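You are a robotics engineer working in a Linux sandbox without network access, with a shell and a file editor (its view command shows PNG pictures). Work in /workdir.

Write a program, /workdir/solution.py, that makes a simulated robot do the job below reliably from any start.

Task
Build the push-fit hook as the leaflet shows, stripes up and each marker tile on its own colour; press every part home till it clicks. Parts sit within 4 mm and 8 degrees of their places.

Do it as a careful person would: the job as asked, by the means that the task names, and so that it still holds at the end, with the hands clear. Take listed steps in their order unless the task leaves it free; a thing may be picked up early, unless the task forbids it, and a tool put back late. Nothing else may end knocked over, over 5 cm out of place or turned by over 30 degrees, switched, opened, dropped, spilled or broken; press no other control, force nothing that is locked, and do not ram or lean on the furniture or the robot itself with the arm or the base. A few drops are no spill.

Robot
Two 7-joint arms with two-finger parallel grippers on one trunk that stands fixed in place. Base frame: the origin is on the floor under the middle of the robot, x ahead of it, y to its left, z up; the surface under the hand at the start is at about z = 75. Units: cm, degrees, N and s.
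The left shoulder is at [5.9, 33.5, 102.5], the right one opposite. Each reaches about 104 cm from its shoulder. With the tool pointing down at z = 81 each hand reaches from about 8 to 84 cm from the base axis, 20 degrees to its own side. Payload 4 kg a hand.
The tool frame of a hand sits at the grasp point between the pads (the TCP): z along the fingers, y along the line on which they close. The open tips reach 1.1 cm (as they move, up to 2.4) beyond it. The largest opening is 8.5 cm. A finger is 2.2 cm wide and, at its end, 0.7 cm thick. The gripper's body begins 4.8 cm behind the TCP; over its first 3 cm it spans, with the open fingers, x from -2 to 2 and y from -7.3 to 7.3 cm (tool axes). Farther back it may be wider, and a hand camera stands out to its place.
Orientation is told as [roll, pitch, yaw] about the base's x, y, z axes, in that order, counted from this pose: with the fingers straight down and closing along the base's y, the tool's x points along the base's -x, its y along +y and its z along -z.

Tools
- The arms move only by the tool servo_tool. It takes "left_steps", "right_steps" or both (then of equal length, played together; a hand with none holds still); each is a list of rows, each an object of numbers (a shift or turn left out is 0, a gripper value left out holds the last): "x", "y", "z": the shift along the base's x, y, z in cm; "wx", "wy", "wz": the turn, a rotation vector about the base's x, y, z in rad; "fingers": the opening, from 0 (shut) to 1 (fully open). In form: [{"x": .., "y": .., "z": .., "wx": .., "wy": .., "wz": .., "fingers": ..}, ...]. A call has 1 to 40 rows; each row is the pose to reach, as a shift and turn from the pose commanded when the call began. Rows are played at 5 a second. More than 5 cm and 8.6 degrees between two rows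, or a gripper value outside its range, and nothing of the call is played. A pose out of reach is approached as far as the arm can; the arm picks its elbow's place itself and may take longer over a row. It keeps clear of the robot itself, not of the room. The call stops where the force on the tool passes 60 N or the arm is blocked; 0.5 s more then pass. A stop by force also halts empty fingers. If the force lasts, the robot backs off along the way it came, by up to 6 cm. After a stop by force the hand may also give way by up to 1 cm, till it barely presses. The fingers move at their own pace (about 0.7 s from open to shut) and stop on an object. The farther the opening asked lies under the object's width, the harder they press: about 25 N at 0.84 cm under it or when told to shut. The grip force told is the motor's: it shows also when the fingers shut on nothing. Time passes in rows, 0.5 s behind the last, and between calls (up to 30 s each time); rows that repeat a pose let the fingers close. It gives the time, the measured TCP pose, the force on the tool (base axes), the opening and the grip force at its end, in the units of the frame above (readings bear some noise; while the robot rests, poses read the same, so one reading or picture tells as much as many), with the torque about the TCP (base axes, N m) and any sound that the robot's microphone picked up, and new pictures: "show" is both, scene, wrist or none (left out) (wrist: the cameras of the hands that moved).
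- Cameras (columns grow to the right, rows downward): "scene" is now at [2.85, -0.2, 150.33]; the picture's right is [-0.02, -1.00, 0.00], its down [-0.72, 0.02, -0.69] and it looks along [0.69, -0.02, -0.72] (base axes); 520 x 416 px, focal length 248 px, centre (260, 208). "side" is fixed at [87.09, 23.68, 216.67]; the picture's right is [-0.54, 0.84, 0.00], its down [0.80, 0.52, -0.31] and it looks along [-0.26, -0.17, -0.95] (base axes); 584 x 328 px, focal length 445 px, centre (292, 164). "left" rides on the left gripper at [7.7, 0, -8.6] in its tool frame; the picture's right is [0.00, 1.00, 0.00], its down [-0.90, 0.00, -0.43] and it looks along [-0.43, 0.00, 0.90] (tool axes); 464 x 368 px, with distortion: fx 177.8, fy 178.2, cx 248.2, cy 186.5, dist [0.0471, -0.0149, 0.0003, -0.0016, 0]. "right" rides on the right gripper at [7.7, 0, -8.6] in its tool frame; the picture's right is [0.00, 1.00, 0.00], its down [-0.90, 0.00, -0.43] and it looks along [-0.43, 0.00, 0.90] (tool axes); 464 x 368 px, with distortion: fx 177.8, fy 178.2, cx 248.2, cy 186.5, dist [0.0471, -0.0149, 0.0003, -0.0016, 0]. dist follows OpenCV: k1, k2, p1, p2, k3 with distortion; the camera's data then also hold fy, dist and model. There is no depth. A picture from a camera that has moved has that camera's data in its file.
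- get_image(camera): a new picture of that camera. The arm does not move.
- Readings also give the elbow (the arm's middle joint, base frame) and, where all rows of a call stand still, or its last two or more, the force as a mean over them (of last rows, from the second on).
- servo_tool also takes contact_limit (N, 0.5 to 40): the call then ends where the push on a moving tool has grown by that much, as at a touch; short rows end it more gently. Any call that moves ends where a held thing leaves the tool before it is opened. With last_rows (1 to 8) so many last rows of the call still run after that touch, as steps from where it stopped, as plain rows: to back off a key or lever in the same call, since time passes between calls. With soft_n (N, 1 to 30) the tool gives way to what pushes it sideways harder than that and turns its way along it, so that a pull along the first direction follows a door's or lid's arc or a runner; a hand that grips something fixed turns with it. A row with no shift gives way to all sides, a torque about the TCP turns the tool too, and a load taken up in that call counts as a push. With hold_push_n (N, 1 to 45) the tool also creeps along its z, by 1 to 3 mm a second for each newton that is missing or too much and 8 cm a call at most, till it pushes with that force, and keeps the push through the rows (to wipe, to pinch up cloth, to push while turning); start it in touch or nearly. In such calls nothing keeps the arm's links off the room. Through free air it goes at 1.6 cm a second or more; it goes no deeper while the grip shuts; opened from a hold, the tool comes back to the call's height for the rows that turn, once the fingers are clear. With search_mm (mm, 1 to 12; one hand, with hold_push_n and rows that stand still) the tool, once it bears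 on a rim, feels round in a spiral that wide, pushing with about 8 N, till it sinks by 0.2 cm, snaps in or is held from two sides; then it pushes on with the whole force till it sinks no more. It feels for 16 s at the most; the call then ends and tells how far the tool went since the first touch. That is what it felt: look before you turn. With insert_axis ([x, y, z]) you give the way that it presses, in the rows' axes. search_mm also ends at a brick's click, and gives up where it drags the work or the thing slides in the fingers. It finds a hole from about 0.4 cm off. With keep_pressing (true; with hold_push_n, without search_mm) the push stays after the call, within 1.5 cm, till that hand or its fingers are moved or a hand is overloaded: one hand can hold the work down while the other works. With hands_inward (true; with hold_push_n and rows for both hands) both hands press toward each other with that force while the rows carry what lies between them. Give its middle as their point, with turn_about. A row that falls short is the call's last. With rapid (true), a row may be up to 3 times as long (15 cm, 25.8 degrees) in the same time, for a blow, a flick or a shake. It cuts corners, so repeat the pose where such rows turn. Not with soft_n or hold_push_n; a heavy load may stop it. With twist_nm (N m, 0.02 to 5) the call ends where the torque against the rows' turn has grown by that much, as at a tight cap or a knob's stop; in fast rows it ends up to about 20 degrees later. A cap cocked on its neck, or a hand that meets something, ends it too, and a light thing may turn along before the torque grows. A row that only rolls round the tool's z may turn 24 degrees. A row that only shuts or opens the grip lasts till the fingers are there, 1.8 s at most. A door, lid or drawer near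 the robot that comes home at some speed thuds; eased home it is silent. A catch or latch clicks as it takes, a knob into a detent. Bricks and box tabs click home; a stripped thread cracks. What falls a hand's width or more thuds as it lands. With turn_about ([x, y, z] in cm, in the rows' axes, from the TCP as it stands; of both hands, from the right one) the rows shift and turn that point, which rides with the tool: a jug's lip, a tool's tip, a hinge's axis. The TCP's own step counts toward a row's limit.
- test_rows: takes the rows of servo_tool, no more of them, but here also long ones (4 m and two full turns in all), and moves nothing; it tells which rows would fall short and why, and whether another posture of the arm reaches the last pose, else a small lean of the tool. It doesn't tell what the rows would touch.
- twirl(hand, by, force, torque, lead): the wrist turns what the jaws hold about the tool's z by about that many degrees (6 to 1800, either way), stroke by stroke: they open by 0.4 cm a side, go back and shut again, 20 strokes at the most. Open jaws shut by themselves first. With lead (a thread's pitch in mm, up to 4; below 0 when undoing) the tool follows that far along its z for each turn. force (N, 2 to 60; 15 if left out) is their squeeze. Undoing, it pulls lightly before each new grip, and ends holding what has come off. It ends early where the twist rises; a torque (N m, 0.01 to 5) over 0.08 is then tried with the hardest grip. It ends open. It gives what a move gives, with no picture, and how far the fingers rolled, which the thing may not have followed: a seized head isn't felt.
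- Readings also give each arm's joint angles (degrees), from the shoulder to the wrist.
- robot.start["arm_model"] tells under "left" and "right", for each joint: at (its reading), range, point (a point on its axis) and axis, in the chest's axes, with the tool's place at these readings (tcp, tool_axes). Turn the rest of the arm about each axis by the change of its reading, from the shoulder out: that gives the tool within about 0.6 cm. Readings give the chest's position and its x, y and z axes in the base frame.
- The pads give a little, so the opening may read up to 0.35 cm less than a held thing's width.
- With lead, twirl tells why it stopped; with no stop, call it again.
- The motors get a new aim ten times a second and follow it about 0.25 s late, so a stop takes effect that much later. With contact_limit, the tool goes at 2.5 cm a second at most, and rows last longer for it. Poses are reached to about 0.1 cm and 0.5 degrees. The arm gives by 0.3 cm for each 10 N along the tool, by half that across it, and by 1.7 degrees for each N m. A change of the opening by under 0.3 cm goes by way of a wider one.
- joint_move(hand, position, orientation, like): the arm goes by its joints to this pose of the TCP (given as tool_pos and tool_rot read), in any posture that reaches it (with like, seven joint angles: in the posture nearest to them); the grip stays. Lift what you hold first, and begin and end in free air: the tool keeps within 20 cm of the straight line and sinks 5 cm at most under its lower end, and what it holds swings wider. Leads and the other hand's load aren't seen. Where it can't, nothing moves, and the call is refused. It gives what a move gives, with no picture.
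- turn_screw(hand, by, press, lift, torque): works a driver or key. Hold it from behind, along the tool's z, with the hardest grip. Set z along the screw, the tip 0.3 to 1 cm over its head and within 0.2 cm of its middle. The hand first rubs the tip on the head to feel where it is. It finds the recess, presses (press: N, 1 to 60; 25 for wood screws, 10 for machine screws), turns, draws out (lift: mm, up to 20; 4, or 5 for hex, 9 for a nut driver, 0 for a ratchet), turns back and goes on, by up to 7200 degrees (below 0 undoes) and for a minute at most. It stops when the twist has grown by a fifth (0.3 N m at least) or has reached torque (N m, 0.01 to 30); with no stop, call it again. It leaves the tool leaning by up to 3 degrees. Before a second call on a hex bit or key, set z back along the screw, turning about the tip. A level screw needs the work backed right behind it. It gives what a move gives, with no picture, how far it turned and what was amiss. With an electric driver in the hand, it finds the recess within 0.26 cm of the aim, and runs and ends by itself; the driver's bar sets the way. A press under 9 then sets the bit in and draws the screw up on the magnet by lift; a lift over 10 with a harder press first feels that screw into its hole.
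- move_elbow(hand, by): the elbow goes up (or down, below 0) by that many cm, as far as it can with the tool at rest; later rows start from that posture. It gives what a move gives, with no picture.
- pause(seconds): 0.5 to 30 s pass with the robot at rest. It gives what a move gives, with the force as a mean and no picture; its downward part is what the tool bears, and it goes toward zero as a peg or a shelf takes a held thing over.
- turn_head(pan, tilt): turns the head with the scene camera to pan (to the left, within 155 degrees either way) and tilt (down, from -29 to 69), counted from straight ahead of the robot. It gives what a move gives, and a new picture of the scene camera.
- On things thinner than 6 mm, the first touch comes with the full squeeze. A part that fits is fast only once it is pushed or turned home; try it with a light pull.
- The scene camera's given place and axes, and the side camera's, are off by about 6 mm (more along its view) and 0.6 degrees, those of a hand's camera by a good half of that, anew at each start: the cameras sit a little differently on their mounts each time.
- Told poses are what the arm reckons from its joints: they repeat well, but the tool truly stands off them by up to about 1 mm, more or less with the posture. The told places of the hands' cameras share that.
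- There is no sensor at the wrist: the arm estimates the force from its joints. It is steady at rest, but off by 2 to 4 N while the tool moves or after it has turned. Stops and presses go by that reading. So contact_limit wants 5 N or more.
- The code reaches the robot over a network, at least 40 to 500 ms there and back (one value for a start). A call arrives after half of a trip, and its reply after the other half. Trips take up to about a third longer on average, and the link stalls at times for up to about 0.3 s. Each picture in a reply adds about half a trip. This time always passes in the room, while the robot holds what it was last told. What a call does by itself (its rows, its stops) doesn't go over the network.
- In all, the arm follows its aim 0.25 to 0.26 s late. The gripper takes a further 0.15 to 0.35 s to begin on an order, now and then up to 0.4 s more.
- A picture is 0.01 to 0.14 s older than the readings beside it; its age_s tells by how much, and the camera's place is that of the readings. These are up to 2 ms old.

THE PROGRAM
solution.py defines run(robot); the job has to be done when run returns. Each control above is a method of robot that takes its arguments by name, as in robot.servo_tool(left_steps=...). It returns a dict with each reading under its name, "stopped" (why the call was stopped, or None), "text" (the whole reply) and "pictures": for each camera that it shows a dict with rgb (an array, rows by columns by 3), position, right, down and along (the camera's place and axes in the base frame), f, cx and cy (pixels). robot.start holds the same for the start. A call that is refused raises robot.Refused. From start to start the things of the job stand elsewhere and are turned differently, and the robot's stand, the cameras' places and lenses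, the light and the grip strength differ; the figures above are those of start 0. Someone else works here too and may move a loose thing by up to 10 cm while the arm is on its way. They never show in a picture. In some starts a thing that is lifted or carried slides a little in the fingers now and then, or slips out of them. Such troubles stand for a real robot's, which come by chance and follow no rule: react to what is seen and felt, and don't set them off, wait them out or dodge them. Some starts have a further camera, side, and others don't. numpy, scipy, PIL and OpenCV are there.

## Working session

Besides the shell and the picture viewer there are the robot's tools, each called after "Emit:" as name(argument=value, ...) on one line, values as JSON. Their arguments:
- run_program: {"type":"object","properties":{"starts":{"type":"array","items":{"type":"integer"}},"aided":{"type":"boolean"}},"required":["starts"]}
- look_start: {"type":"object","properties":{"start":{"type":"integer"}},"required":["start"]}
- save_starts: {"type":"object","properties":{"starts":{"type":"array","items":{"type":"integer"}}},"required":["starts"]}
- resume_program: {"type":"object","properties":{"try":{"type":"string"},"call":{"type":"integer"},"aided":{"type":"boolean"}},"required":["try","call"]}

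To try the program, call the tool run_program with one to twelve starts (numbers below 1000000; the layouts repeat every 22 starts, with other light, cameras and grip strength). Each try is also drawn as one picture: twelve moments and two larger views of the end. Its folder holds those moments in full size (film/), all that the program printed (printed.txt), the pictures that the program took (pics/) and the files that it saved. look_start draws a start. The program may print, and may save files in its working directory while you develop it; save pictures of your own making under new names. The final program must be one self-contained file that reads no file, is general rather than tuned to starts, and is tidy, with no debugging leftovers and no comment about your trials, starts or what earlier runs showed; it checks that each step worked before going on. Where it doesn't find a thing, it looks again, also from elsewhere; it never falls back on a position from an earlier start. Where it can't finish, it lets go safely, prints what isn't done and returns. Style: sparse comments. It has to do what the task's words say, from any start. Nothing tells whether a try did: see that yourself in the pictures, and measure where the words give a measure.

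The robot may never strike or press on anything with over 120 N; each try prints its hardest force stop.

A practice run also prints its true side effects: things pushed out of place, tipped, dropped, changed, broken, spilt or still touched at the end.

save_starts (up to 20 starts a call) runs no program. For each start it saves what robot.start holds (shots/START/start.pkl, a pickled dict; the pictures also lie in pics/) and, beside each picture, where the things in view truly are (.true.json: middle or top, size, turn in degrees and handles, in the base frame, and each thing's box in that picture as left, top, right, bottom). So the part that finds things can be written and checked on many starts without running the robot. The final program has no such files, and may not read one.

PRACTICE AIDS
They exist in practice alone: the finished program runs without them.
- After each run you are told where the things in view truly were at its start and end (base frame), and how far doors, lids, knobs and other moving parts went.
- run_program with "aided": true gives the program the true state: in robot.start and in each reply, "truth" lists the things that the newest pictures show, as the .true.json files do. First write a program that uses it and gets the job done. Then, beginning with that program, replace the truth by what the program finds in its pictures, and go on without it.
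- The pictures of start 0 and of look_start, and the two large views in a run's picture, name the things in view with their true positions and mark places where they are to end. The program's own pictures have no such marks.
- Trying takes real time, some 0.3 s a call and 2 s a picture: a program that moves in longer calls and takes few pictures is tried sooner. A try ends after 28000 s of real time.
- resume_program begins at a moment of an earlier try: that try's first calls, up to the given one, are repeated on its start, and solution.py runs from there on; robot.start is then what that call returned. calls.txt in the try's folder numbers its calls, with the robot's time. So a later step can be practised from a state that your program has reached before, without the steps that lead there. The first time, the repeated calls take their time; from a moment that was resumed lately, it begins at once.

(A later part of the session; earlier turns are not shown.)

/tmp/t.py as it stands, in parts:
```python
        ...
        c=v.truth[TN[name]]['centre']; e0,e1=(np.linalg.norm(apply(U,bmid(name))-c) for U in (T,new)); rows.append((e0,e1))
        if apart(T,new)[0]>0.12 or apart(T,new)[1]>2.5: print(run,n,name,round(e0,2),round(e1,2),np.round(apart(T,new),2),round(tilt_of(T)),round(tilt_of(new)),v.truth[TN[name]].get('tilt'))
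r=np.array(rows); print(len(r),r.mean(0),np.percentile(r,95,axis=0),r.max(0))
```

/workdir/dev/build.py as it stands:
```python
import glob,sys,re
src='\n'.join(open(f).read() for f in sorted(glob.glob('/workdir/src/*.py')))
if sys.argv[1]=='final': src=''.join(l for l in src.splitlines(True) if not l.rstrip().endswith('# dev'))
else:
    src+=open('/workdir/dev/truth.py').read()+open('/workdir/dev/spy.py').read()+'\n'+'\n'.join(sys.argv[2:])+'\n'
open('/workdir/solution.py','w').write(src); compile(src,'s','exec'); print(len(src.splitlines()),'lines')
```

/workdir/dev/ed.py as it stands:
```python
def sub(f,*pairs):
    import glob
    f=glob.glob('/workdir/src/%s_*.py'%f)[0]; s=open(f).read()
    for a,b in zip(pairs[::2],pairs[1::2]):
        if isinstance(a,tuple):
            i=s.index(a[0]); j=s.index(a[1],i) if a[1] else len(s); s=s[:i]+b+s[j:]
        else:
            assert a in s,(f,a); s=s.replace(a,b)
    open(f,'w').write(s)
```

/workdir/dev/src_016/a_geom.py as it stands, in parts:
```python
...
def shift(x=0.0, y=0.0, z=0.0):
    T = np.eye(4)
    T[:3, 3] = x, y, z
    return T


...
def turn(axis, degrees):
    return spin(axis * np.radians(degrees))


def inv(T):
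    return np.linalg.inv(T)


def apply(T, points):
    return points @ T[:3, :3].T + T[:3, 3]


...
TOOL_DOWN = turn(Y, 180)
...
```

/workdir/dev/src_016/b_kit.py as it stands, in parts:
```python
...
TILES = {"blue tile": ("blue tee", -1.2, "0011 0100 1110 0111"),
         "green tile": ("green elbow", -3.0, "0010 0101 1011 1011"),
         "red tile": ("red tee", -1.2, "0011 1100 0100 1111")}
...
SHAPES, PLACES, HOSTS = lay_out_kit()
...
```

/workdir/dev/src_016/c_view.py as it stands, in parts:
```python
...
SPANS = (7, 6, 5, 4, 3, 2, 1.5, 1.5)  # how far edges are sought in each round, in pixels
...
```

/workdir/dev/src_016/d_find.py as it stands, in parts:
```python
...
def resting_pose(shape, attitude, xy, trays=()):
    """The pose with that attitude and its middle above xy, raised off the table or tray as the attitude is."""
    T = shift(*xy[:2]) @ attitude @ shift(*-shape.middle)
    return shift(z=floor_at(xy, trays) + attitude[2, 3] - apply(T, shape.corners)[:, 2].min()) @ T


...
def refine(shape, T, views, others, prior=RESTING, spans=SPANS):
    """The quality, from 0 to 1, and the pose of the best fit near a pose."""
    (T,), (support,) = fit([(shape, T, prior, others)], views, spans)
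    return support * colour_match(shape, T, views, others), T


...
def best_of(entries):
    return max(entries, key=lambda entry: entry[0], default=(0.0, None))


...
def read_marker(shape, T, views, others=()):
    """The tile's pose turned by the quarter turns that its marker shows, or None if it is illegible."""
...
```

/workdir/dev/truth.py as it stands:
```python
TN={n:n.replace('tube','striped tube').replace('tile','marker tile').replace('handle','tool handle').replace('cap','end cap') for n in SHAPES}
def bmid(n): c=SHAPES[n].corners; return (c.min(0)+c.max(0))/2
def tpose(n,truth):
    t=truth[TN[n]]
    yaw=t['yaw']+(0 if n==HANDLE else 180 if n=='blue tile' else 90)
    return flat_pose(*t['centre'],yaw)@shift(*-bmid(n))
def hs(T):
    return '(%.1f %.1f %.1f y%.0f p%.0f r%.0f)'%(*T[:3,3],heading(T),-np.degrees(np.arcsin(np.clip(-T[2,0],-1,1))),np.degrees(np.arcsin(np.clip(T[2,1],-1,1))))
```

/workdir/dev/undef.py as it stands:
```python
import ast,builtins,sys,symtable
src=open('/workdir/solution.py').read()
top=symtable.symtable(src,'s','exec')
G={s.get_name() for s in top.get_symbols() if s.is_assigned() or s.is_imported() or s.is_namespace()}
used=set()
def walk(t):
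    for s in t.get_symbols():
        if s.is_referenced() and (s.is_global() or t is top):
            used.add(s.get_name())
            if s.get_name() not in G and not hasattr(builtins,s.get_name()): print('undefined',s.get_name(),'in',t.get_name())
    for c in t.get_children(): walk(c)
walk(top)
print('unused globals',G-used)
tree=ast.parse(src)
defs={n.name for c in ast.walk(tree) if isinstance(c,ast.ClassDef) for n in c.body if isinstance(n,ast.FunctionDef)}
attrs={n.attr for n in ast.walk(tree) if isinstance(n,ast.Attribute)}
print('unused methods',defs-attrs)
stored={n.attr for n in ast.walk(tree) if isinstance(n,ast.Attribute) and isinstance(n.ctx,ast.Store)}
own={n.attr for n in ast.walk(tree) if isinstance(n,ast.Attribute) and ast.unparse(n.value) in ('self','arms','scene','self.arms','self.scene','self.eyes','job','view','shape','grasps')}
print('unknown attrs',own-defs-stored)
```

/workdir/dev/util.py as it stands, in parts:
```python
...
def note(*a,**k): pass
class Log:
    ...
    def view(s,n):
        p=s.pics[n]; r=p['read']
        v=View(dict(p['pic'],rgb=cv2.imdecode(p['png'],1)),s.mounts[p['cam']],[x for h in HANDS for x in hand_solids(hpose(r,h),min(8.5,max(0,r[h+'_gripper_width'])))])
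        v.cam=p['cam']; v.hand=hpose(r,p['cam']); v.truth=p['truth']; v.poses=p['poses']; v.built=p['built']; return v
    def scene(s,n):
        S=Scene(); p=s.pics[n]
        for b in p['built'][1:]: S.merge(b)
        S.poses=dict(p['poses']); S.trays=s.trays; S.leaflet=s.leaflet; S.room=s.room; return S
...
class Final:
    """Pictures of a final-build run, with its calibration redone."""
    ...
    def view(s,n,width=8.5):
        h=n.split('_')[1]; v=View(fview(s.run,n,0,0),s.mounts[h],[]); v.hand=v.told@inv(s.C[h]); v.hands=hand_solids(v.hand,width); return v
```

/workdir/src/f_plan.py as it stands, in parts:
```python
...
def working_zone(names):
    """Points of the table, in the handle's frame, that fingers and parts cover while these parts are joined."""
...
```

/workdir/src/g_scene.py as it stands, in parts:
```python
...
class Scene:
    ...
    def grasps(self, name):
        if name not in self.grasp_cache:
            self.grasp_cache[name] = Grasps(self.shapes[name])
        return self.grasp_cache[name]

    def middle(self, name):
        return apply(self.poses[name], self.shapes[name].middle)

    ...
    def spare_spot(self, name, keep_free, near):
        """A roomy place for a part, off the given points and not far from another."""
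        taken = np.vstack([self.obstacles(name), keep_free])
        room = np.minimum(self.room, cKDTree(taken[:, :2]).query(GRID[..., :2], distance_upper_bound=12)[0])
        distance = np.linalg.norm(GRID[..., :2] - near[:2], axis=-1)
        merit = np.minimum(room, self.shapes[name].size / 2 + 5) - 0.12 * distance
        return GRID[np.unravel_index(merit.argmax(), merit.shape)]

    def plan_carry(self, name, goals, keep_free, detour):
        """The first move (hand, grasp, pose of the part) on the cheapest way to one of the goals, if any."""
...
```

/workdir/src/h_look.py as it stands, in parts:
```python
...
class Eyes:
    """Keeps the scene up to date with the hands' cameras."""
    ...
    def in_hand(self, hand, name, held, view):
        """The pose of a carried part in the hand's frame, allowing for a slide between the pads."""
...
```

```bash
cd /workdir && cat > /tmp/e.py <<'E'
import sys; sys.path.insert(0,'/workdir/dev')
from ed import sub
sub('h',('''        slides = [way * step''','''        note("in hand"'''),
'''        steps = np.arange(-0.6, 2.2, 0.17) if name in TILES else np.arange(0.35, 2.2, 0.35)
        slides = [0 * Z] + [way * step for way in (at[:3, 2], -Z) for step in steps]
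        fits = [refine(shape, shift(*slide) @ at @ held, [view], (), prior, SPANS[2:]) for slide in slides]
        quality, T = best_of([(fits[0][0] + 0.03, fits[0][1])] + fits)
'''))
E
python /tmp/e.py; sed -i 's/>0.12 or/>0.05 and name in TILES or/' /tmp/t.py; OMP_NUM_THREADS=1 python /tmp/t.py; cat > /tmp/u.py <<'E'
import sys,re; sys.path.insert(0,'/workdir/dev')
from util import *
class A:
    def pose(s,h): return s.T
F=Final('016_start101','017_start101'); v=F.view('626_right',2.79); a=A(); a.T=v.hand; name='green tile'; F.scene.marker_read[name]=True
T=read_marker(SHAPES[name],v.hand@shift(-.27,-.04,1.36)@TOOL_DOWN,[v]); H=inv(v.hand)@T
for dx in (-.2,-.1,0,.1,.2):
    H[:3,3]=dx,0,1.31; print(dx,Eyes(a,F.scene).in_hand('right',name,H,v)[:3,3])
l=Log('017_start106'); n=[n for n in l.pics if n>25][0]; rng=np.random.default_rng(0)
for i in range(24):
    S=l.scene(n); name='blue tile'; zone=apply(l.site,working_zone(SHAPES))
    ang=rng.choice([0,24,48,90,180]); S.poses[name]=resting_pose(SHAPES[name],turn(Z,rng.uniform(0,360))@turn(X,ang),np.array([54.5,-29.5])+rng.normal(0,1,2))
    spot=S.spare_spot(name,zone,S.middle(name)); goals=[resting_pose(SHAPES[name],turn(Z,y),spot) for y in range(0,360,30)]
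    t=time.time(); p=S.plan_carry(name,goals,zone,lambda h,T:np.zeros(len(T)))
    print(ang,p and (p[0],hs(S.poses[name]@S.grasps(name).poses[p[1]]),hs(p[2]@S.grasps(name).poses[p[1]])),round(time.time()-t,1))
E
OMP_NUM_THREADS=1 python /tmp/u.py
```

```text
013_start26 578 red tile 0.14 0.19 [0.07 0.22] 0 0 0
015_start41 1020 grey cap 0.16 0.12 [0.06 3.48] 1 3 90
017_start101 382 grey cap 0.12 0.28 [0.18 2.77] 1 4 92
017_start101 447 green tile 0.14 0.2 [0.08 0.34] 1 1 0
265 [0.15 0.16] [0.26 0.28] [2.08 2.09]
-0.2 [-0.31 -0.03  1.42]
-0.1 [-0.31 -0.03  1.42]
0 [-0.31 -0.03  1.42]
0.1 [-0.31 -0.03  1.41]
0.2 [-0.05 -0.03  1.4 ]
180 ('right', '(55.0 -28.1 77.8 y-83 p-45 r0)', '(49.1 -1.1 77.8 y-45 p45 r0)') 3.4
90 ('right', '(53.4 -28.8 78.1 y23 p-30 r0)', '(65.2 -27.6 77.8 y120 p60 r0)') 0.8
180 ('right', '(53.6 -31.4 77.8 y106 p-45 r-0)', '(46.9 1.1 77.8 y135 p45 r0)') 3.5
90 ('right', '(52.2 -31.7 77.8 y91 p-45 r0)', '(65.3 -28.3 78.2 y120 p45 r0)') 0.8
90 ('right', '(55.3 -30.5 78.1 y153 p-30 r0)', '(65.2 -28.6 77.8 y120 p60 r0)') 0.8
90 ('right', '(57.0 -29.1 78.1 y-162 p-30 r0)', '(65.2 -28.1 77.8 y120 p60 r0)') 0.8
0 ('right', '(54.9 -28.6 78.1 y-119 p-0 r0)', '(66.0 -29.0 78.1 y-120 p-0 r0)') 0.8
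0 ('right', '(53.8 -30.4 78.1 y-42 p0 r0)', '(66.0 -30.0 78.1 y-60 p0 r0)') 0.8
24 ('right', '(53.1 -29.4 78.1 y-36 p-9 r0)', '(66.0 -29.8 78.1 y-90 p15 r0)') 0.8
90 ('right', '(56.5 -30.6 77.8 y-41 p45 r0)', '(65.3 -28.3 78.2 y-60 p-45 r-0)') 0.8
24 ('right', '(54.4 -28.3 78.1 y-95 p-9 r0)', '(65.8 -29.8 78.1 y-120 p15 r0)') 0.8
24 ('right', '(53.6 -27.7 78.1 y-141 p-9 r0)', '(65.7 -29.2 78.1 y-150 p15 r0)') 0.8
90 ('right', '(56.1 -29.0 78.1 y-148 p-30 r0)', '(65.2 -28.6 77.8 y120 p60 r0)') 0.8
48 ('right', '(57.4 -27.8 78.0 y172 p-18 r0)', '(65.3 -28.6 78.2 y150 p30 r0)') 0.8
24 ('right', '(52.9 -29.6 78.1 y-167 p9 r-0)', '(66.3 -29.7 78.1 y150 p-15 r-0)') 0.8
180 ('right', '(52.7 -27.8 77.8 y-69 p-45 r-0)', '(49.1 -1.1 77.8 y-45 p45 r0)') 3.5
180 ('right', '(53.7 -31.5 77.8 y107 p-45 r0)', '(46.9 1.1 77.8 y135 p45 r0)') 3.4
48 ('right', '(54.1 -26.7 77.9 y-124 p-33 r0)', '(65.6 -29.2 78.4 y-150 p15 r0)') 0.8
90 ('right', '(55.7 -27.4 78.1 y-162 p-30 r0)', '(65.2 -27.6 77.8 y120 p60 r0)') 0.8
48 ('right', '(55.0 -32.2 77.8 y69 p-3 r0)', '(65.5 -29.2 77.7 y120 p45 r0)') 0.8
48 ('right', '(55.1 -31.0 78.0 y-116 p18 r-0)', '(65.6 -29.3 78.2 y-60 p-30 r-0)') 0.8
90 ('right', '(55.1 -25.7 77.8 y90 p45 r0)', '(66.0 -30.4 78.2 y90 p-45 r-0)') 0.8
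24 ('right', '(55.3 -29.9 78.1 y72 p-9 r0)', '(66.0 -29.2 78.1 y90 p15 r0)') 0.8
180 ('right', '(54.7 -31.5 77.8 y89 p-45 r-0)', '(46.9 1.1 77.8 y135 p45 r0)') 3.4  File "/tmp/e.py", line 8
    '''))
        ^
SyntaxError: unmatched ')'
```

```bash
cd /workdir && sed -i "s/^'''))$/''')/" /tmp/e.py && python /tmp/e.py && tail -16 src/h_look.py | cut -c1-130 && (OMP_NUM_THREADS=1 python /tmp/u.py | head -5) & cd /workdir; sleep 2; OMP_NUM_THREADS=1 python /tmp/t.py; wait
```

```text
        gap, name = best_of(gaps[1:])
        return (name, poses[name]) if gap > 0.35 else None

    def in_hand(self, hand, name, held, view):
        """The pose of a carried part in the hand's frame, allowing for a slide between the pads."""
        shape, at = self.scene.shapes[name], self.arms.pose(hand)
        shape = with_marker_cells(shape) if self.scene.marker_read[name] else shape
        prior = freedom((0.5, 0.3, 0.5), (0.3, 1.2 if name in TILES else 3, 0.3), at)
        steps = np.arange(-0.6, 2.2, 0.17) if name in TILES else np.arange(0.35, 2.2, 0.35)
        slides = [0 * Z] + [way * step for way in (at[:3, 2], -Z) for step in steps]
        fits = [refine(shape, shift(*slide) @ at @ held, [view], (), prior, SPANS[2:]) for slide in slides]
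        quality, T = best_of([(fits[0][0] + 0.03, fits[0][1])] + fits)
        note("in hand", name, np.array([fits[0][0], quality]), (inv(at) @ T)[:3, 3] - held[:3, 3], np.degrees(rotvec_between(held,
        if quality < FAIR_FIT:
            raise Setback(f"the {name} has turned in the fingers")
        return inv(at) @ T
-0.2 [-0.31 -0.03  1.41]
-0.1 [-0.3  -0.04  1.4 ]
0 [-0.28 -0.04  1.38]
0.1 [-0.27 -0.04  1.37]
0.2 [-0.26 -0.04  1.35]
015_start41 1020 grey cap 0.16 0.12 [0.06 2.62] 1 2 90
017_start101 447 green tile 0.14 0.15 [0.17 0.34] 1 0 0
265 [0.15 0.15] [0.26 0.25] [2.08 2.08]
```

```bash
cd /workdir && rm -rf dev/src_021 && cp -r src dev/src_021 && python dev/build.py final && python dev/undef.py && python dev/build.py dev
```

```text
1889 lines
unused globals {'run'}
unused methods {'__init__'}
unknown attrs set()
1976 lines
```

Emit:
run_program(starts=[110,111,112,113,114,115,116,117,118,119,120,121], aided=true)

```text
start 110: the program ran to its end; ended at 1247 s after 583 calls; force stops 0; side effects: none; picture: runs/021_start110/film.png
truly, at the start (base frame, cm): tool handle middle [51.9, -22.0, 76.4], turned -14.0 degrees; orange striped tube middle [67.4, 40.7, 76.8], turned -106.0 degrees; red tee middle [68.2, -30.6, 77.5], turned -92.0 degrees; purple striped tube middle [66.7, 34.3, 76.8], turned -106.0 degrees; green elbow middle [68.0, -42.7, 77.5], turned -92.0 degrees; teal striped tube middle [65.9, 27.8, 76.8], turned -106.0 degrees; blue tee middle [58.8, -30.3, 77.5], turned -92.0 degrees; black elbow middle [58.5, -42.4, 76.8], turned -91.0 degrees; yellow striped tube middle [54.3, 31.1, 76.8], turned -106.0 degrees; orange tip middle [55.6, 37.4, 76.8], turned -106.0 degrees; grey end cap middle [56.2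, 43.9, 76.8], turned -106.0 degrees; red marker tile middle [41.4, -22.3, 76.2], turned -109.0 degrees; green marker tile middle [54.8, -10.4, 76.2], turned 72.0 degrees; blue marker tile middle [38.4, -45.9, 76.2], turned -159.0 degrees; fittings tray middle [61.1, -37.0, 75.9], turned -92.0 degrees; tube tray middle [61.3, 35.8, 75.6], turned -106.0 degrees
truly, at the end (base frame, cm): tool handle middle [59.6, 12.2, 76.4], turned 90.0 degrees; orange striped tube middle [59.6, 3.4, 76.4], turned 0.0 degrees; red tee middle [59.6, -3.7, 77.1], turned 0.0 degrees; purple striped tube middle [59.6, -9.7, 76.4], turned 0.0 degrees; green elbow middle [58.5, -15.7, 77.1], turned 0.0 degrees; teal striped tube middle [54.2, -17.5, 76.4], turned -90.0 degrees; blue tee middle [49.2, -17.5, 77.1], turned -90.0 degrees; black elbow middle [44.6, -16.4, 76.4], turned -90.0 degrees; yellow striped tube middle [42.8, -12.9, 76.4], turned 180.0 degrees; orange tip middle [42.9, -9.3, 76.4], turned 180.0 degrees; grey end cap middle [59.6, 17.1, 76.4], turned 180.0 degrees; red marker tile middle [59.6, -3.6, 79.2], turned 0.0 degrees; green marker tile middle [59.6, -17.5, 79.2], turned 0.0 degrees; blue marker tile middle [49.3, -17.5, 79.2], turned -90.0 degrees; fittings tray middle [61.1, -37.0, 75.9], turned -92.0 degrees; tube tray middle [61.3, 35.8, 75.6], turned -106.0 degrees
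truly, parts that move: table scale tare button slides from 0 (shut) to 2 (open) mm: -0 at the start, -0 to -0 on the way, -0 at the end
orange tube: the orange tube is not where it was
calls 583 clock 1246 cpu 65 wall 1620

start 111: the program ran to its end; ended at 997 s after 512 calls; force stops 0; side effects: none; picture: runs/021_start111/film.png
truly, at the start (base frame, cm): tool handle middle [47.6, -10.0, 76.4], turned 123.0 degrees; orange striped tube middle [71.2, 40.4, 76.8], turned -88.0 degrees; red tee middle [73.0, -30.4, 77.5], turned -90.0 degrees; purple striped tube middle [72.4, 34.1, 76.8], turned -88.0 degrees; green elbow middle [73.1, -42.5, 77.5], turned -90.0 degrees; teal striped tube middle [73.6, 27.7, 76.8], turned -88.0 degrees; blue tee middle [63.5, -30.4, 77.5], turned -90.0 degrees; black elbow middle [63.6, -42.5, 76.8], turned -90.0 degrees; yellow striped tube middle [61.5, 27.4, 76.8], turned -88.0 degrees; orange tip middle [60.9, 33.8, 76.8], turned -88.0 degrees; grey end cap middle [59.6, 40.1, 76.8], turned -88.0 degrees; red marker tile middle [59.0, -54.3, 76.2], turned -155.0 degrees; green marker tile middle [60.2, -23.7, 76.2], turned -131.0 degrees; blue marker tile middle [50.7, -53.6, 76.2], turned 103.0 degrees; tube tray middle [66.9, 33.9, 75.6], turned -88.0 degrees
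truly, at the end (base frame, cm): tool handle middle [51.6, 16.9, 76.4], turned 120.0 degrees; orange striped tube middle [56.0, 9.3, 76.4], turned 30.0 degrees; red tee middle [59.5, 3.1, 77.1], turned 30.0 degrees; purple striped tube middle [62.5, -2.1, 76.4], turned 30.0 degrees; green elbow middle [64.6, -7.8, 77.1], turned 30.0 degrees; teal striped tube middle [61.8, -11.5, 76.4], turned -60.0 degrees; blue tee middle [57.4, -14.1, 77.1], turned -60.0 degrees; black elbow middle [52.9, -15.4, 76.4], turned -60.0 degrees; yellow striped tube middle [49.6, -13.2, 76.4], turned -150.0 degrees; orange tip middle [47.9, -10.2, 76.4], turned -151.0 degrees; grey end cap middle [49.1, 21.1, 76.4], turned -150.0 degrees; red marker tile middle [59.5, 3.2, 79.2], turned 30.0 degrees; green marker tile middle [66.4, -8.8, 79.2], turned 30.0 degrees; blue marker tile middle [57.5, -14.0, 79.2], turned -60.0 degrees; fittings tray middle [66.0, -37.0, 75.9], turned -90.0 degrees; tube tray middle [66.9, 33.9, 75.6], turned -88.0 degrees
truly, parts that move: table scale tare button slides from 0 (shut) to 2 (open) mm: -0 at the start, -0 to -0 on the way, -0 at the end
calls 512 clock 997 cpu 63 wall 1444

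start 112: the program ran to its end; ended at 1344 s after 593 calls; force stops 0; side effects: none; picture: runs/021_start112/film.png
truly, at the start (base frame, cm): tool handle middle [55.8, -19.8, 76.4], turned 69.0 degrees; orange striped tube middle [65.0, 41.0, 76.8], turned -87.0 degrees; red tee middle [68.0, -30.4, 77.5], turned -90.0 degrees; purple striped tube middle [66.3, 34.7, 76.8], turned -87.0 degrees; green elbow middle [68.1, -42.5, 77.5], turned -90.0 degrees; teal striped tube middle [67.7, 28.3, 76.8], turned -87.0 degrees; blue tee middle [58.5, -30.4, 77.5], turned -90.0 degrees; black elbow middle [58.6, -42.5, 76.8], turned -90.0 degrees; yellow striped tube middle [55.6, 27.7, 76.8], turned -87.0 degrees; orange tip middle [54.8, 34.1, 76.8], turned -87.0 degrees; grey end cap middle [53.4, 40.4, 76.8], turned -87.0 degrees; red marker tile middle [49.2, -16.0, 76.2], turned -53.0 degrees; green marker tile middle [54.0, -53.2, 76.2], turned 102.0 degrees; blue marker tile middle [42.9, -10.9, 76.2], turned 57.0 degrees; fittings tray middle [61.0, -37.0, 75.9], turned -90.0 degrees
truly, at the end (base frame, cm): tool handle middle [63.0, 11.3, 76.4], turned 85.0 degrees; orange striped tube middle [62.2, 2.6, 76.4], turned -5.0 degrees; red tee middle [61.6, -4.5, 77.1], turned -5.0 degrees; purple striped tube middle [61.1, -10.5, 76.4], turned -5.0 degrees; green elbow middle [59.5, -16.4, 77.1], turned -5.0 degrees; teal striped tube middle [55.1, -17.8, 76.4], turned -95.0 degrees; blue tee middle [50.1, -17.4, 77.1], turned -95.0 degrees; black elbow middle [45.7, -15.9, 76.4], turned -95.0 degrees; yellow striped tube middle [44.2, -12.3, 76.4], turned 175.0 degrees; orange tip middle [44.5, -8.8, 76.4], turned 175.0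 degrees; grey end cap middle [63.4, 16.2, 76.4], turned 175.0 degrees; red marker tile middle [61.6, -4.4, 79.2], turned -5.0 degrees; green marker tile middle [60.5, -18.3, 79.2], turned -5.0 degrees; blue marker tile middle [50.2, -17.4, 79.2], turned -95.0 degrees; fittings tray middle [61.0, -37.0, 75.9], turned -90.0 degrees; tube tray middle [60.8, 34.4, 75.6], turned -87.0 degrees
truly, parts that move: table scale tare button slides from 0 (shut) to 2 (open) mm: -0 at the start, -0 to -0 on the way, -0 at the end
teal tube: the teal tube is not where it was
calls 593 clock 1343 cpu 83 wall 1754

start 113: the program ran to its end; ended at 1181 s after 648 calls; force stops 0; side effects: none; picture: runs/021_start113/film.png
truly, at the start (base frame, cm): tool handle middle [48.4, 4.9, 76.4], turned 35.0 degrees; orange striped tube middle [63.2, 31.0, 76.8], turned -109.0 degrees; red tee middle [63.0, -35.4, 77.5], turned -90.0 degrees; purple striped tube middle [62.1, 24.6, 76.8], turned -109.0 degrees; green elbow middle [63.1, -47.5, 77.5], turned -90.0 degrees; teal striped tube middle [61.0, 18.3, 76.8], turned -109.0 degrees; blue tee middle [53.5, -35.4, 77.5], turned -90.0 degrees; black elbow middle [53.6, -47.5, 76.8], turned -90.0 degrees; yellow striped tube middle [49.6, 22.1, 76.8], turned -109.0 degrees; orange tip middle [51.2, 28.3, 76.8], turned -109.0 degrees; grey end cap middle [52.2, 34.8, 76.8], turned -109.0 degrees; red marker tile middle [48.7, -26.5, 76.2], turned 71.0 degrees; green marker tile middle [41.0, -15.3, 76.2], turned -25.0 degrees; blue marker tile middle [43.3, -54.5, 76.0], turned -20.0 degrees; tube tray middle [56.8, 26.4, 75.6], turned -109.0 degrees; fittings tray middle [56.0, -42.0, 75.9], turned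 -90.0 degrees
truly, at the end (base frame, cm): tool handle middle [40.6, 8.3, 76.4], turned 121.0 degrees; orange striped tube middle [45.1, 0.7, 76.4], turned 31.0 degrees; red tee middle [48.7, -5.4, 77.1], turned 31.0 degrees; purple striped tube middle [51.8, -10.6, 76.4], turned 31.0 degrees; green elbow middle [53.9, -16.3, 77.1], turned 31.0 degrees; teal striped tube middle [51.1, -20.0, 76.4], turned -59.0 degrees; blue tee middle [46.8, -22.6, 77.1], turned -59.0 degrees; black elbow middle [42.3, -24.0, 76.4], turned -59.0 degrees; yellow striped tube middle [39.0, -21.9, 76.4], turned -149.0 degrees; orange tip middle [37.2, -18.8, 76.4], turned -150.0 degrees; grey end cap middle [38.1, 12.5, 76.4], turned -149.0 degrees; red marker tile middle [48.6, -5.3, 79.2], turned 31.0 degrees; green marker tile middle [55.7, -17.3, 79.2], turned 31.0 degrees; blue marker tile middle [46.9, -22.5, 79.2], turned -59.0 degrees; fittings tray middle [56.0, -42.0, 75.9], turned -90.0 degrees; tube tray middle [56.8, 26.4, 75.6], turned -109.0 degrees
truly, parts that move: table scale tare button slides from 0 (shut) to 2 (open) mm: -0 at the start, -0 to -0 on the way, -0 at the end
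orange tube: the left fingers are 0.0 cm apart instead of 2.8
orange tube: the orange tube is not where it was
calls 648 clock 1181 cpu 74 wall 1628

start 114: the program ran to its end; ended at 1110 s after 636 calls; force stops 0; side effects: none; picture: runs/021_start114/film.png
truly, at the start (base frame, cm): tool handle middle [68.3, -6.9, 76.4], turned -80.0 degrees; orange striped tube middle [77.4, 51.6, 76.8], turned -101.0 degrees; red tee middle [78.0, -20.4, 77.5], turned -90.0 degrees; purple striped tube middle [77.2, 45.1, 76.8], turned -101.0 degrees; green elbow middle [78.1, -32.5, 77.5], turned -90.0 degrees; teal striped tube middle [76.9, 38.7, 76.8], turned -101.0 degrees; blue tee middle [68.5, -20.4, 77.5], turned -90.0 degrees; black elbow middle [68.6, -32.5, 76.8], turned -90.0 degrees; yellow striped tube middle [65.1, 40.9, 76.8], turned -101.0 degrees; orange tip middle [65.8, 47.3, 76.8], turned -101.0 degrees; grey end cap middle [65.9, 53.8, 76.8], turned -101.0 degrees; red marker tile middle [62.8, 12.2, 76.2], turned -58.0 degrees; green marker tile middle [49.9, -5.1, 76.2], turned -32.0 degrees; blue marker tile middle [58.2, -41.2, 76.2], turned 103.0 degrees; fittings tray middle [71.0, -27.0, 75.9], turned -90.0 degrees; tube tray middle [71.7, 46.2, 75.6], turned -101.0 degrees
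truly, at the end (base frame, cm): tool handle middle [67.8, 19.5, 76.4], turned 91.0 degrees; orange striped tube middle [68.1, 10.8, 76.4], turned 1.0 degrees; red tee middle [68.2, 3.7, 77.1], turned 1.0 degrees; purple striped tube middle [68.4, -2.4, 76.4], turned 1.0 degrees; green elbow middle [67.4, -8.4, 77.1], turned 1.0 degrees; teal striped tube middle [63.2, -10.3, 76.4], turned -89.0 degrees; blue tee middle [58.2, -10.4, 77.1], turned -89.0 degrees; black elbow middle [53.6, -9.4, 76.4], turned -89.0 degrees; yellow striped tube middle [51.7, -5.9, 76.4], turned -179.0 degrees; orange tip middle [51.7, -2.4, 76.4], turned -179.0 degrees; grey end cap middle [67.7, 24.4, 76.4], turned -179.0 degrees; red marker tile middle [68.2, 3.8, 79.2], turned 2.0 degrees; green marker tile middle [68.6, -10.1, 79.2], turned 1.0 degrees; blue marker tile middle [58.3, -10.4, 79.2], turned -88.0 degrees; tube tray middle [71.7, 46.2, 75.6], turned -101.0 degrees; fittings tray middle [71.0, -27.0, 75.9], turned -90.0 degrees
truly, parts that move: table scale tare button slides from 0 (shut) to 2 (open) mm: -0 at the start, -0 to -0 on the way, -0 at the end
calls 636 clock 1110 cpu 75 wall 1526

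start 115: the program ran to its end; ended at 962 s after 540 calls; force stops 0; side effects: none; picture: runs/021_start115/film.png
truly, at the start (base frame, cm): tool handle middle [44.5, 2.9, 76.4], turned -78.0 degrees; orange striped tube middle [67.3, 41.5, 76.8], turned -93.0 degrees; red tee middle [68.0, -30.4, 77.5], turned -90.0 degrees; purple striped tube middle [67.9, 35.1, 76.8], turned -93.0 degrees; green elbow middle [68.1, -42.5, 77.5], turned -90.0 degrees; teal striped tube middle [68.6, 28.6, 76.8], turned -93.0 degrees; blue tee middle [58.5, -30.4, 77.5], turned -90.0 degrees; black elbow middle [58.6, -42.5, 76.8], turned -90.0 degrees; yellow striped tube middle [56.6, 29.2, 76.8], turned -93.0 degrees; orange tip middle [56.4, 35.7, 76.8], turned -93.0 degrees; grey end cap middle [55.6, 42.1, 76.8], turned -93.0 degrees; red marker tile middle [57.6, -24.2, 76.0], turned 166.0 degrees; green marker tile middle [56.2, -53.7, 76.2], turned -67.0 degrees; blue marker tile middle [44.0, -43.9, 76.2], turned -41.0 degrees; tube tray middle [62.4, 35.4, 75.6], turned -93.0 degrees; fittings tray middle [61.0, -37.0, 75.9], turned -90.0 degrees
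truly, at the end (base frame, cm): tool handle middle [62.1, 12.0, 76.4], turned 86.0 degrees; orange striped tube middle [61.5, 3.3, 76.4], turned -4.0 degrees; red tee middle [61.0, -3.8, 77.1], turned -4.0 degrees; purple striped tube middle [60.5, -9.8, 76.4], turned -4.0 degrees; green elbow middle [59.0, -15.7, 77.1], turned -4.0 degrees; teal striped tube middle [54.6, -17.2, 76.4], turned -94.0 degrees; blue tee middle [49.5, -16.8, 77.1], turned -94.0 degrees; black elbow middle [45.1, -15.4, 76.4], turned -94.0 degrees; yellow striped tube middle [43.5, -11.7, 76.4], turned 176.0 degrees; orange tip middle [43.8, -8.2, 76.4], turned 175.0 degrees; grey end cap middle [62.5, 16.9, 76.4], turned 176.0 degrees; red marker tile middle [61.0, -3.7, 79.2], turned -5.0 degrees; green marker tile middle [59.9, -17.6, 79.2], turned -4.0 degrees; blue marker tile middle [49.6, -16.8, 79.2], turned -95.0 degrees; fittings tray middle [61.0, -37.0, 75.9], turned -90.0 degrees; tube tray middle [62.4, 35.4, 75.6], turned -93.0 degrees
truly, parts that move: table scale tare button slides from 0 (shut) to 2 (open) mm: -0 at the start, -0 to -0 on the way, -0 at the end
calls 540 clock 962 cpu 64 wall 1372

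start 116: the program ran to its end; ended at 1241 s after 626 calls; force stops 0; side effects: none; picture: runs/021_start116/film.png
truly, at the start (base frame, cm): tool handle middle [43.2, 2.3, 76.4], turned 20.0 degrees; orange striped tube middle [66.9, 38.9, 76.8], turned -108.0 degrees; red tee middle [68.0, -30.4, 77.5], turned -90.0 degrees; purple striped tube middle [65.9, 32.4, 76.8], turned -108.0 degrees; green elbow middle [68.1, -42.5, 77.5], turned -90.0 degrees; teal striped tube middle [65.0, 26.0, 76.8], turned -108.0 degrees; blue tee middle [58.5, -30.4, 77.5], turned -90.0 degrees; black elbow middle [58.6, -42.5, 76.8], turned -90.0 degrees; yellow striped tube middle [53.5, 29.7, 76.8], turned -108.0 degrees; orange tip middle [54.9, 35.9, 76.8], turned -108.0 degrees; grey end cap middle [55.8, 42.4, 76.8], turned -108.0 degrees; red marker tile middle [48.6, -13.8, 76.2], turned -77.0 degrees; green marker tile middle [42.5, -28.3, 76.2], turned -178.0 degrees; blue marker tile middle [46.2, -20.3, 76.2], turned 131.0 degrees; fittings tray middle [61.0, -37.0, 75.9], turned -90.0 degrees; tube tray middle [60.6, 34.1, 75.6], turned -108.0 degrees
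truly, at the end (base frame, cm): tool handle middle [59.4, 10.1, 76.4], turned 90.0 degrees; orange striped tube middle [59.4, 1.4, 76.4], turned 0.0 degrees; red tee middle [59.3, -5.7, 77.1], turned 0.0 degrees; purple striped tube middle [59.3, -11.8, 76.4], turned 0.0 degrees; green elbow middle [58.2, -17.8, 77.1], turned 0.0 degrees; teal striped tube middle [53.9, -19.5, 76.4], turned -90.0 degrees; blue tee middle [48.8, -19.5, 77.1], turned -90.0 degrees; black elbow middle [44.3, -18.4, 76.4], turned -90.0 degrees; yellow striped tube middle [42.5, -14.9, 76.4], turned 180.0 degrees; orange tip middle [42.6, -11.3, 76.4], turned 179.0 degrees; grey end cap middle [59.4, 15.0, 76.4], turned 180.0 degrees; red marker tile middle [59.3, -5.6, 79.2], turned -1.0 degrees; green marker tile middle [59.3, -19.6, 79.2], turned -1.0 degrees; blue marker tile middle [48.9, -19.5, 79.2], turned -90.0 degrees; fittings tray middle [61.0, -37.0, 75.9], turned -90.0 degrees; tube tray middle [60.6, 34.1, 75.6], turned -108.0 degrees
truly, parts that move: table scale tare button slides from 0 (shut) to 2 (open) mm: -0 at the start, -0 to -0 on the way, -0 at the end
orange tube: the handle is not where it was
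calls 626 clock 1241 cpu 108 wall 1669

start 117: the program ran to its end; ended at 1161 s after 625 calls; force stops 0; side effects: none; picture: runs/021_start117/film.png
truly, at the start (base frame, cm): tool handle middle [53.3, 18.4, 76.4], turned 119.0 degrees; orange striped tube middle [68.7, 44.8, 76.8], turned -97.0 degrees; red tee middle [68.0, -25.4, 77.5], turned -90.0 degrees; purple striped tube middle [69.0, 38.3, 76.8], turned -97.0 degrees; green elbow middle [68.1, -37.5, 77.5], turned -90.0 degrees; teal striped tube middle [69.3, 31.8, 76.8], turned -97.0 degrees; blue tee middle [58.5, -25.4, 77.5], turned -90.0 degrees; black elbow middle [58.6, -37.5, 76.8], turned -90.0 degrees; yellow striped tube middle [57.3, 33.2, 76.8], turned -97.0 degrees; orange tip middle [57.5, 39.6, 76.8], turned -97.0 degrees; grey end cap middle [57.1, 46.1, 76.8], turned -97.0 degrees; red marker tile middle [42.8, -7.2, 76.2], turned -35.0 degrees; green marker tile middle [43.6, -31.2, 76.2], turned -137.0 degrees; blue marker tile middle [51.5, -12.2, 76.2], turned 32.0 degrees; tube tray middle [63.5, 38.9, 75.6], turned -97.0 degrees; fittings tray middle [61.0, -32.0, 75.9], turned -90.0 degrees
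truly, at the end (base frame, cm): tool handle middle [70.6, 15.3, 76.4], turned 80.0 degrees; orange striped tube middle [69.1, 6.6, 76.4], turned -10.0 degrees; red tee middle [67.9, -0.4, 77.1], turned -10.0 degrees; purple striped tube middle [66.9, -6.3, 76.4], turned -10.0 degrees; green elbow middle [64.8, -12.0, 77.1], turned -10.0 degrees; teal striped tube middle [60.3, -13.1, 76.4], turned -100.0 degrees; blue tee middle [55.3, -12.3, 77.1], turned -100.0 degrees; black elbow middle [51.1, -10.4, 76.4], turned -100.0 degrees; yellow striped tube middle [49.9, -6.7, 76.4], turned 170.0 degrees; orange tip middle [50.5, -3.2, 76.4], turned 170.0 degrees; grey end cap middle [71.4, 20.1, 76.4], turned 170.0 degrees; red marker tile middle [68.0, -0.3, 79.2], turned -10.0 degrees; green marker tile middle [65.6, -14.0, 79.2], turned -10.0 degrees; blue marker tile middle [55.4, -12.3, 79.2], turned -100.0 degrees; tube tray middle [63.5, 38.9, 75.6], turned -97.0 degrees; fittings tray middle [61.0, -32.0, 75.9], turned -90.0 degrees
truly, parts that move: table scale tare button slides from 0 (shut) to 2 (open) mm: -0 at the start, -0 to -0 on the way, -0 at the end
orange tube: the handle is not where it was
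calls 625 clock 1161 cpu 78 wall 1565

start 118: the program ran to its end; ended at 1137 s after 595 calls; force stops 0; side effects: none; picture: runs/021_start118/film.png
truly, at the start (base frame, cm): tool handle middle [62.9, 13.0, 76.4], turned -40.0 degrees; orange striped tube middle [73.3, 44.2, 76.8], turned -96.0 degrees; red tee middle [73.0, -25.4, 77.5], turned -90.0 degrees; purple striped tube middle [73.7, 37.7, 76.8], turned -96.0 degrees; green elbow middle [73.1, -37.5, 77.5], turned -90.0 degrees; teal striped tube middle [74.0, 31.3, 76.8], turned -96.0 degrees; blue tee middle [63.5, -25.4, 77.5], turned -90.0 degrees; black elbow middle [63.6, -37.5, 76.8], turned -90.0 degrees; yellow striped tube middle [62.1, 32.4, 76.8], turned -96.0 degrees; orange tip middle [62.2, 38.9, 76.8], turned -96.0 degrees; grey end cap middle [61.7, 45.3, 76.8], turned -96.0 degrees; red marker tile middle [49.9, -27.4, 76.2], turned 152.0 degrees; green marker tile middle [56.3, -14.2, 76.2], turned 30.0 degrees; blue marker tile middle [49.7, -43.1, 76.2], turned -100.0 degrees; tube tray middle [68.2, 38.3, 75.6], turned -96.0 degrees; table scale tare button middle [69.4, 62.0, 76.9], slid to -0.0 (shut 0.0, open 0.2)
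truly, at the end (base frame, cm): tool handle middle [62.8, 15.5, 76.4], turned 90.0 degrees; orange striped tube middle [62.8, 6.7, 76.4], turned 0.0 degrees; red tee middle [62.8, -0.3, 77.1], turned 0.0 degrees; purple striped tube middle [62.8, -6.4, 76.4], turned 0.0 degrees; green elbow middle [61.7, -12.4, 77.1], turned 0.0 degrees; teal striped tube middle [57.4, -14.2, 76.4], turned -90.0 degrees; blue tee middle [52.3, -14.1, 77.1], turned -90.0 degrees; black elbow middle [47.8, -13.0, 76.4], turned -90.0 degrees; yellow striped tube middle [46.0, -9.5, 76.4], turned 180.0 degrees; orange tip middle [46.1, -6.0, 76.4], turned 179.0 degrees; grey end cap middle [62.8, 20.4, 76.4], turned 180.0 degrees; red marker tile middle [62.8, -0.2, 79.2], turned 0.0 degrees; green marker tile middle [62.8, -14.2, 79.2], turned 0.0 degrees; blue marker tile middle [52.4, -14.1, 79.2], turned -90.0 degrees; tube tray middle [68.2, 38.3, 75.6], turned -96.0 degrees; fittings tray middle [66.0, -32.0, 75.9], turned -90.0 degrees
truly, parts that move: table scale tare button slides from 0 (shut) to 2 (open) mm: -0 at the start, -0 to -0 on the way, -0 at the end
blue tee: the blue tee is not where it was
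calls 595 clock 1137 cpu 83 wall 1589

start 119: the program ran to its end; ended at 1099 s after 578 calls; force stops 0; side effects: none; picture: runs/021_start119/film.png
truly, at the start (base frame, cm): tool handle middle [58.9, -0.3, 76.4], turned 124.0 degrees; orange striped tube middle [71.3, 40.7, 76.8], turned -96.0 degrees; red tee middle [73.0, -30.4, 77.5], turned -90.0 degrees; purple striped tube middle [71.7, 34.2, 76.8], turned -96.0 degrees; green elbow middle [73.1, -42.5, 77.5], turned -90.0 degrees; teal striped tube middle [72.0, 27.7, 76.8], turned -96.0 degrees; blue tee middle [63.5, -30.4, 77.5], turned -90.0 degrees; black elbow middle [63.6, -42.5, 76.8], turned -90.0 degrees; yellow striped tube middle [60.0, 29.0, 76.8], turned -96.0 degrees; orange tip middle [60.2, 35.4, 76.8], turned -96.0 degrees; grey end cap middle [59.7, 41.9, 76.8], turned -96.0 degrees; red marker tile middle [54.7, -43.5, 76.6], turned -76.0 degrees; green marker tile middle [55.7, -16.0, 76.2], turned -145.0 degrees; blue marker tile middle [49.9, -29.7, 76.2], turned -31.0 degrees; fittings tray middle [66.0, -37.0, 75.9], turned -90.0 degrees
truly, at the end (base frame, cm): tool handle middle [62.4, 12.1, 76.4], turned 91.0 degrees; orange striped tube middle [62.6, 3.4, 76.4], turned 1.0 degrees; red tee middle [62.7, -3.7, 77.1], turned 1.0 degrees; purple striped tube middle [62.8, -9.8, 76.4], turned 1.0 degrees; green elbow middle [61.8, -15.8, 77.1], turned 1.0 degrees; teal striped tube middle [57.6, -17.6, 76.4], turned -89.0 degrees; blue tee middle [52.5, -17.7, 77.1], turned -89.0 degrees; black elbow middle [48.0, -16.7, 76.4], turned -89.0 degrees; yellow striped tube middle [46.1, -13.2, 76.4], turned -179.0 degrees; orange tip middle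 [46.1, -9.7, 76.4], turned -180.0 degrees; grey end cap middle [62.3, 17.1, 76.4], turned -179.0 degrees; red marker tile middle [62.7, -3.6, 79.2], turned 1.0 degrees; green marker tile middle [63.0, -17.5, 79.2], turned 1.0 degrees; blue marker tile middle [52.6, -17.7, 79.2], turned -89.0 degrees; fittings tray middle [66.0, -37.0, 75.9], turned -90.0 degrees; tube tray middle [66.1, 34.8, 75.6], turned -96.0 degrees
truly, parts that move: table scale tare button slides from 0 (shut) to 2 (open) mm: -0 at the start, -0 to -0 on the way, -0 at the end; test lamp switch turns from -7 (shut) to 7 (open) degrees: 7 at the start, 7 to 7 on the way, 7 at the end
black elbow: the black elbow is not where it was
calls 578 clock 1099 cpu 78 wall 1516

start 120: the program ran to its end; ended at 1217 s after 597 calls; force stops 0; side effects: none; picture: runs/021_start120/film.png
truly, at the start (base frame, cm): tool handle middle [58.3, 6.1, 76.4], turned 66.0 degrees; orange striped tube middle [72.8, 47.7, 76.8], turned -119.0 degrees; red tee middle [73.0, -20.4, 77.5], turned -90.0 degrees; purple striped tube middle [70.7, 41.6, 76.8], turned -119.0 degrees; green elbow middle [73.1, -32.5, 77.5], turned -90.0 degrees; teal striped tube middle [68.5, 35.5, 76.8], turned -119.0 degrees; blue tee middle [63.5, -20.4, 77.5], turned -90.0 degrees; black elbow middle [63.6, -32.5, 76.8], turned -90.0 degrees; yellow striped tube middle [57.9, 41.3, 76.8], turned -119.0 degrees; orange tip middle [60.5, 47.2, 76.8], turned -119.0 degrees; grey end cap middle [62.6, 53.3, 76.8], turned -119.0 degrees; red marker tile middle [61.1, -10.8, 76.2], turned -74.0 degrees; green marker tile middle [45.8, -35.9, 76.2], turned -158.0 degrees; blue marker tile middle [49.2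, -30.6, 76.2], turned -62.0 degrees; tube tray middle [65.8, 44.3, 75.6], turned -119.0 degrees; fittings tray middle [66.0, -27.0, 75.9], turned -90.0 degrees
truly, at the end (base frame, cm): tool handle middle [59.2, 21.6, 76.4], turned 100.0 degrees; orange striped tube middle [60.6, 13.0, 76.4], turned 10.0 degrees; red tee middle [61.8, 6.0, 77.1], turned 10.0 degrees; purple striped tube middle [62.9, 0.0, 76.4], turned 10.0 degrees; green elbow middle [62.8, -6.1, 77.1], turned 10.0 degrees; teal striped tube middle [58.9, -8.6, 76.4], turned -80.0 degrees; blue tee middle [53.9, -9.4, 77.1], turned -80.0 degrees; black elbow middle [49.2, -9.1, 76.4], turned -80.0 degrees; yellow striped tube middle [46.9, -5.9, 76.4], turned -170.0 degrees; orange tip middle [46.3, -2.5, 76.4], turned -171.0 degrees; grey end cap middle [58.3, 26.5, 76.4], turned -170.0 degrees; red marker tile middle [61.8, 6.1, 79.2], turned 10.0 degrees; green marker tile middle [64.2, -7.6, 79.2], turned 10.0 degrees; blue marker tile middle [54.0, -9.4, 79.2], turned -80.0 degrees; tube tray middle [65.8, 44.3, 75.6], turned -119.0 degrees; fittings tray middle [66.0, -27.0, 75.9], turned -90.0 degrees
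truly, parts that move: table scale tare button slides from 0 (shut) to 2 (open) mm: -0 at the start, -0 to -0 on the way, -0 at the end
orange tube: the orange tube is not where it was
calls 597 clock 1217 cpu 89 wall 1667

start 121: the program ran to its end; ended at 1117 s after 592 calls; force stops 0; side effects: none; picture: runs/021_start121/film.png
truly, at the start (base frame, cm): tool handle middle [49.9, 7.7, 76.4], turned 52.0 degrees; orange striped tube middle [70.0, 40.9, 76.8], turned -87.0 degrees; red tee middle [73.0, -30.4, 77.5], turned -90.0 degrees; purple striped tube middle [71.4, 34.6, 76.8], turned -87.0 degrees; green elbow middle [73.1, -42.5, 77.5], turned -90.0 degrees; teal striped tube middle [72.7, 28.3, 76.8], turned -87.0 degrees; blue tee middle [63.5, -30.4, 77.5], turned -90.0 degrees; black elbow middle [63.6, -42.5, 76.8], turned -90.0 degrees; yellow striped tube middle [60.7, 27.6, 76.8], turned -87.0 degrees; orange tip middle [59.8, 33.9, 76.8], turned -87.0 degrees; grey end cap middle [58.4, 40.3, 76.8], turned -87.0 degrees; red marker tile middle [47.8, -6.9, 76.2], turned 136.0 degrees; green marker tile middle [46.9, -14.9, 76.2], turned 12.0 degrees; blue marker tile middle [51.8, -25.7, 76.0], turned 174.0 degrees; fittings tray middle [66.0, -37.0, 75.9], turned -90.0 degrees; tube tray middle [65.8, 34.3, 75.6], turned -87.0 degrees
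truly, at the end (base frame, cm): tool handle middle [62.2, 11.1, 76.4], turned 92.0 degrees; orange striped tube middle [62.5, 2.3, 76.4], turned 2.0 degrees; red tee middle [62.7, -4.7, 77.1], turned 2.0 degrees; purple striped tube middle [62.9, -10.8, 76.4], turned 2.0 degrees; green elbow middle [62.0, -16.8, 77.1], turned 2.0 degrees; teal striped tube middle [57.8, -18.7, 76.4], turned -88.0 degrees; blue tee middle [52.8, -18.9, 77.1], turned -88.0 degrees; black elbow middle [48.2, -18.0, 76.4], turned -88.0 degrees; yellow striped tube middle [46.3, -14.5, 76.4], turned -178.0 degrees; orange tip middle [46.2, -11.0, 76.4], turned -179.0 degrees; grey end cap middle [62.1, 16.0, 76.4], turned -178.0 degrees; red marker tile middle [62.7, -4.6, 79.2], turned 2.0 degrees; green marker tile middle [63.2, -18.6, 79.2], turned 1.0 degrees; blue marker tile middle [52.9, -18.9, 79.2], turned -88.0 degrees; fittings tray middle [66.0, -37.0, 75.9], turned -90.0 degrees; tube tray middle [65.8, 34.3, 75.6], turned -87.0 degrees
truly, parts that move: table scale tare button slides from 0 (shut) to 2 (open) mm: -0 at the start, -0 to -0 on the way, -0 at the end
calls 592 clock 1117 cpu 70 wall 1600
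```

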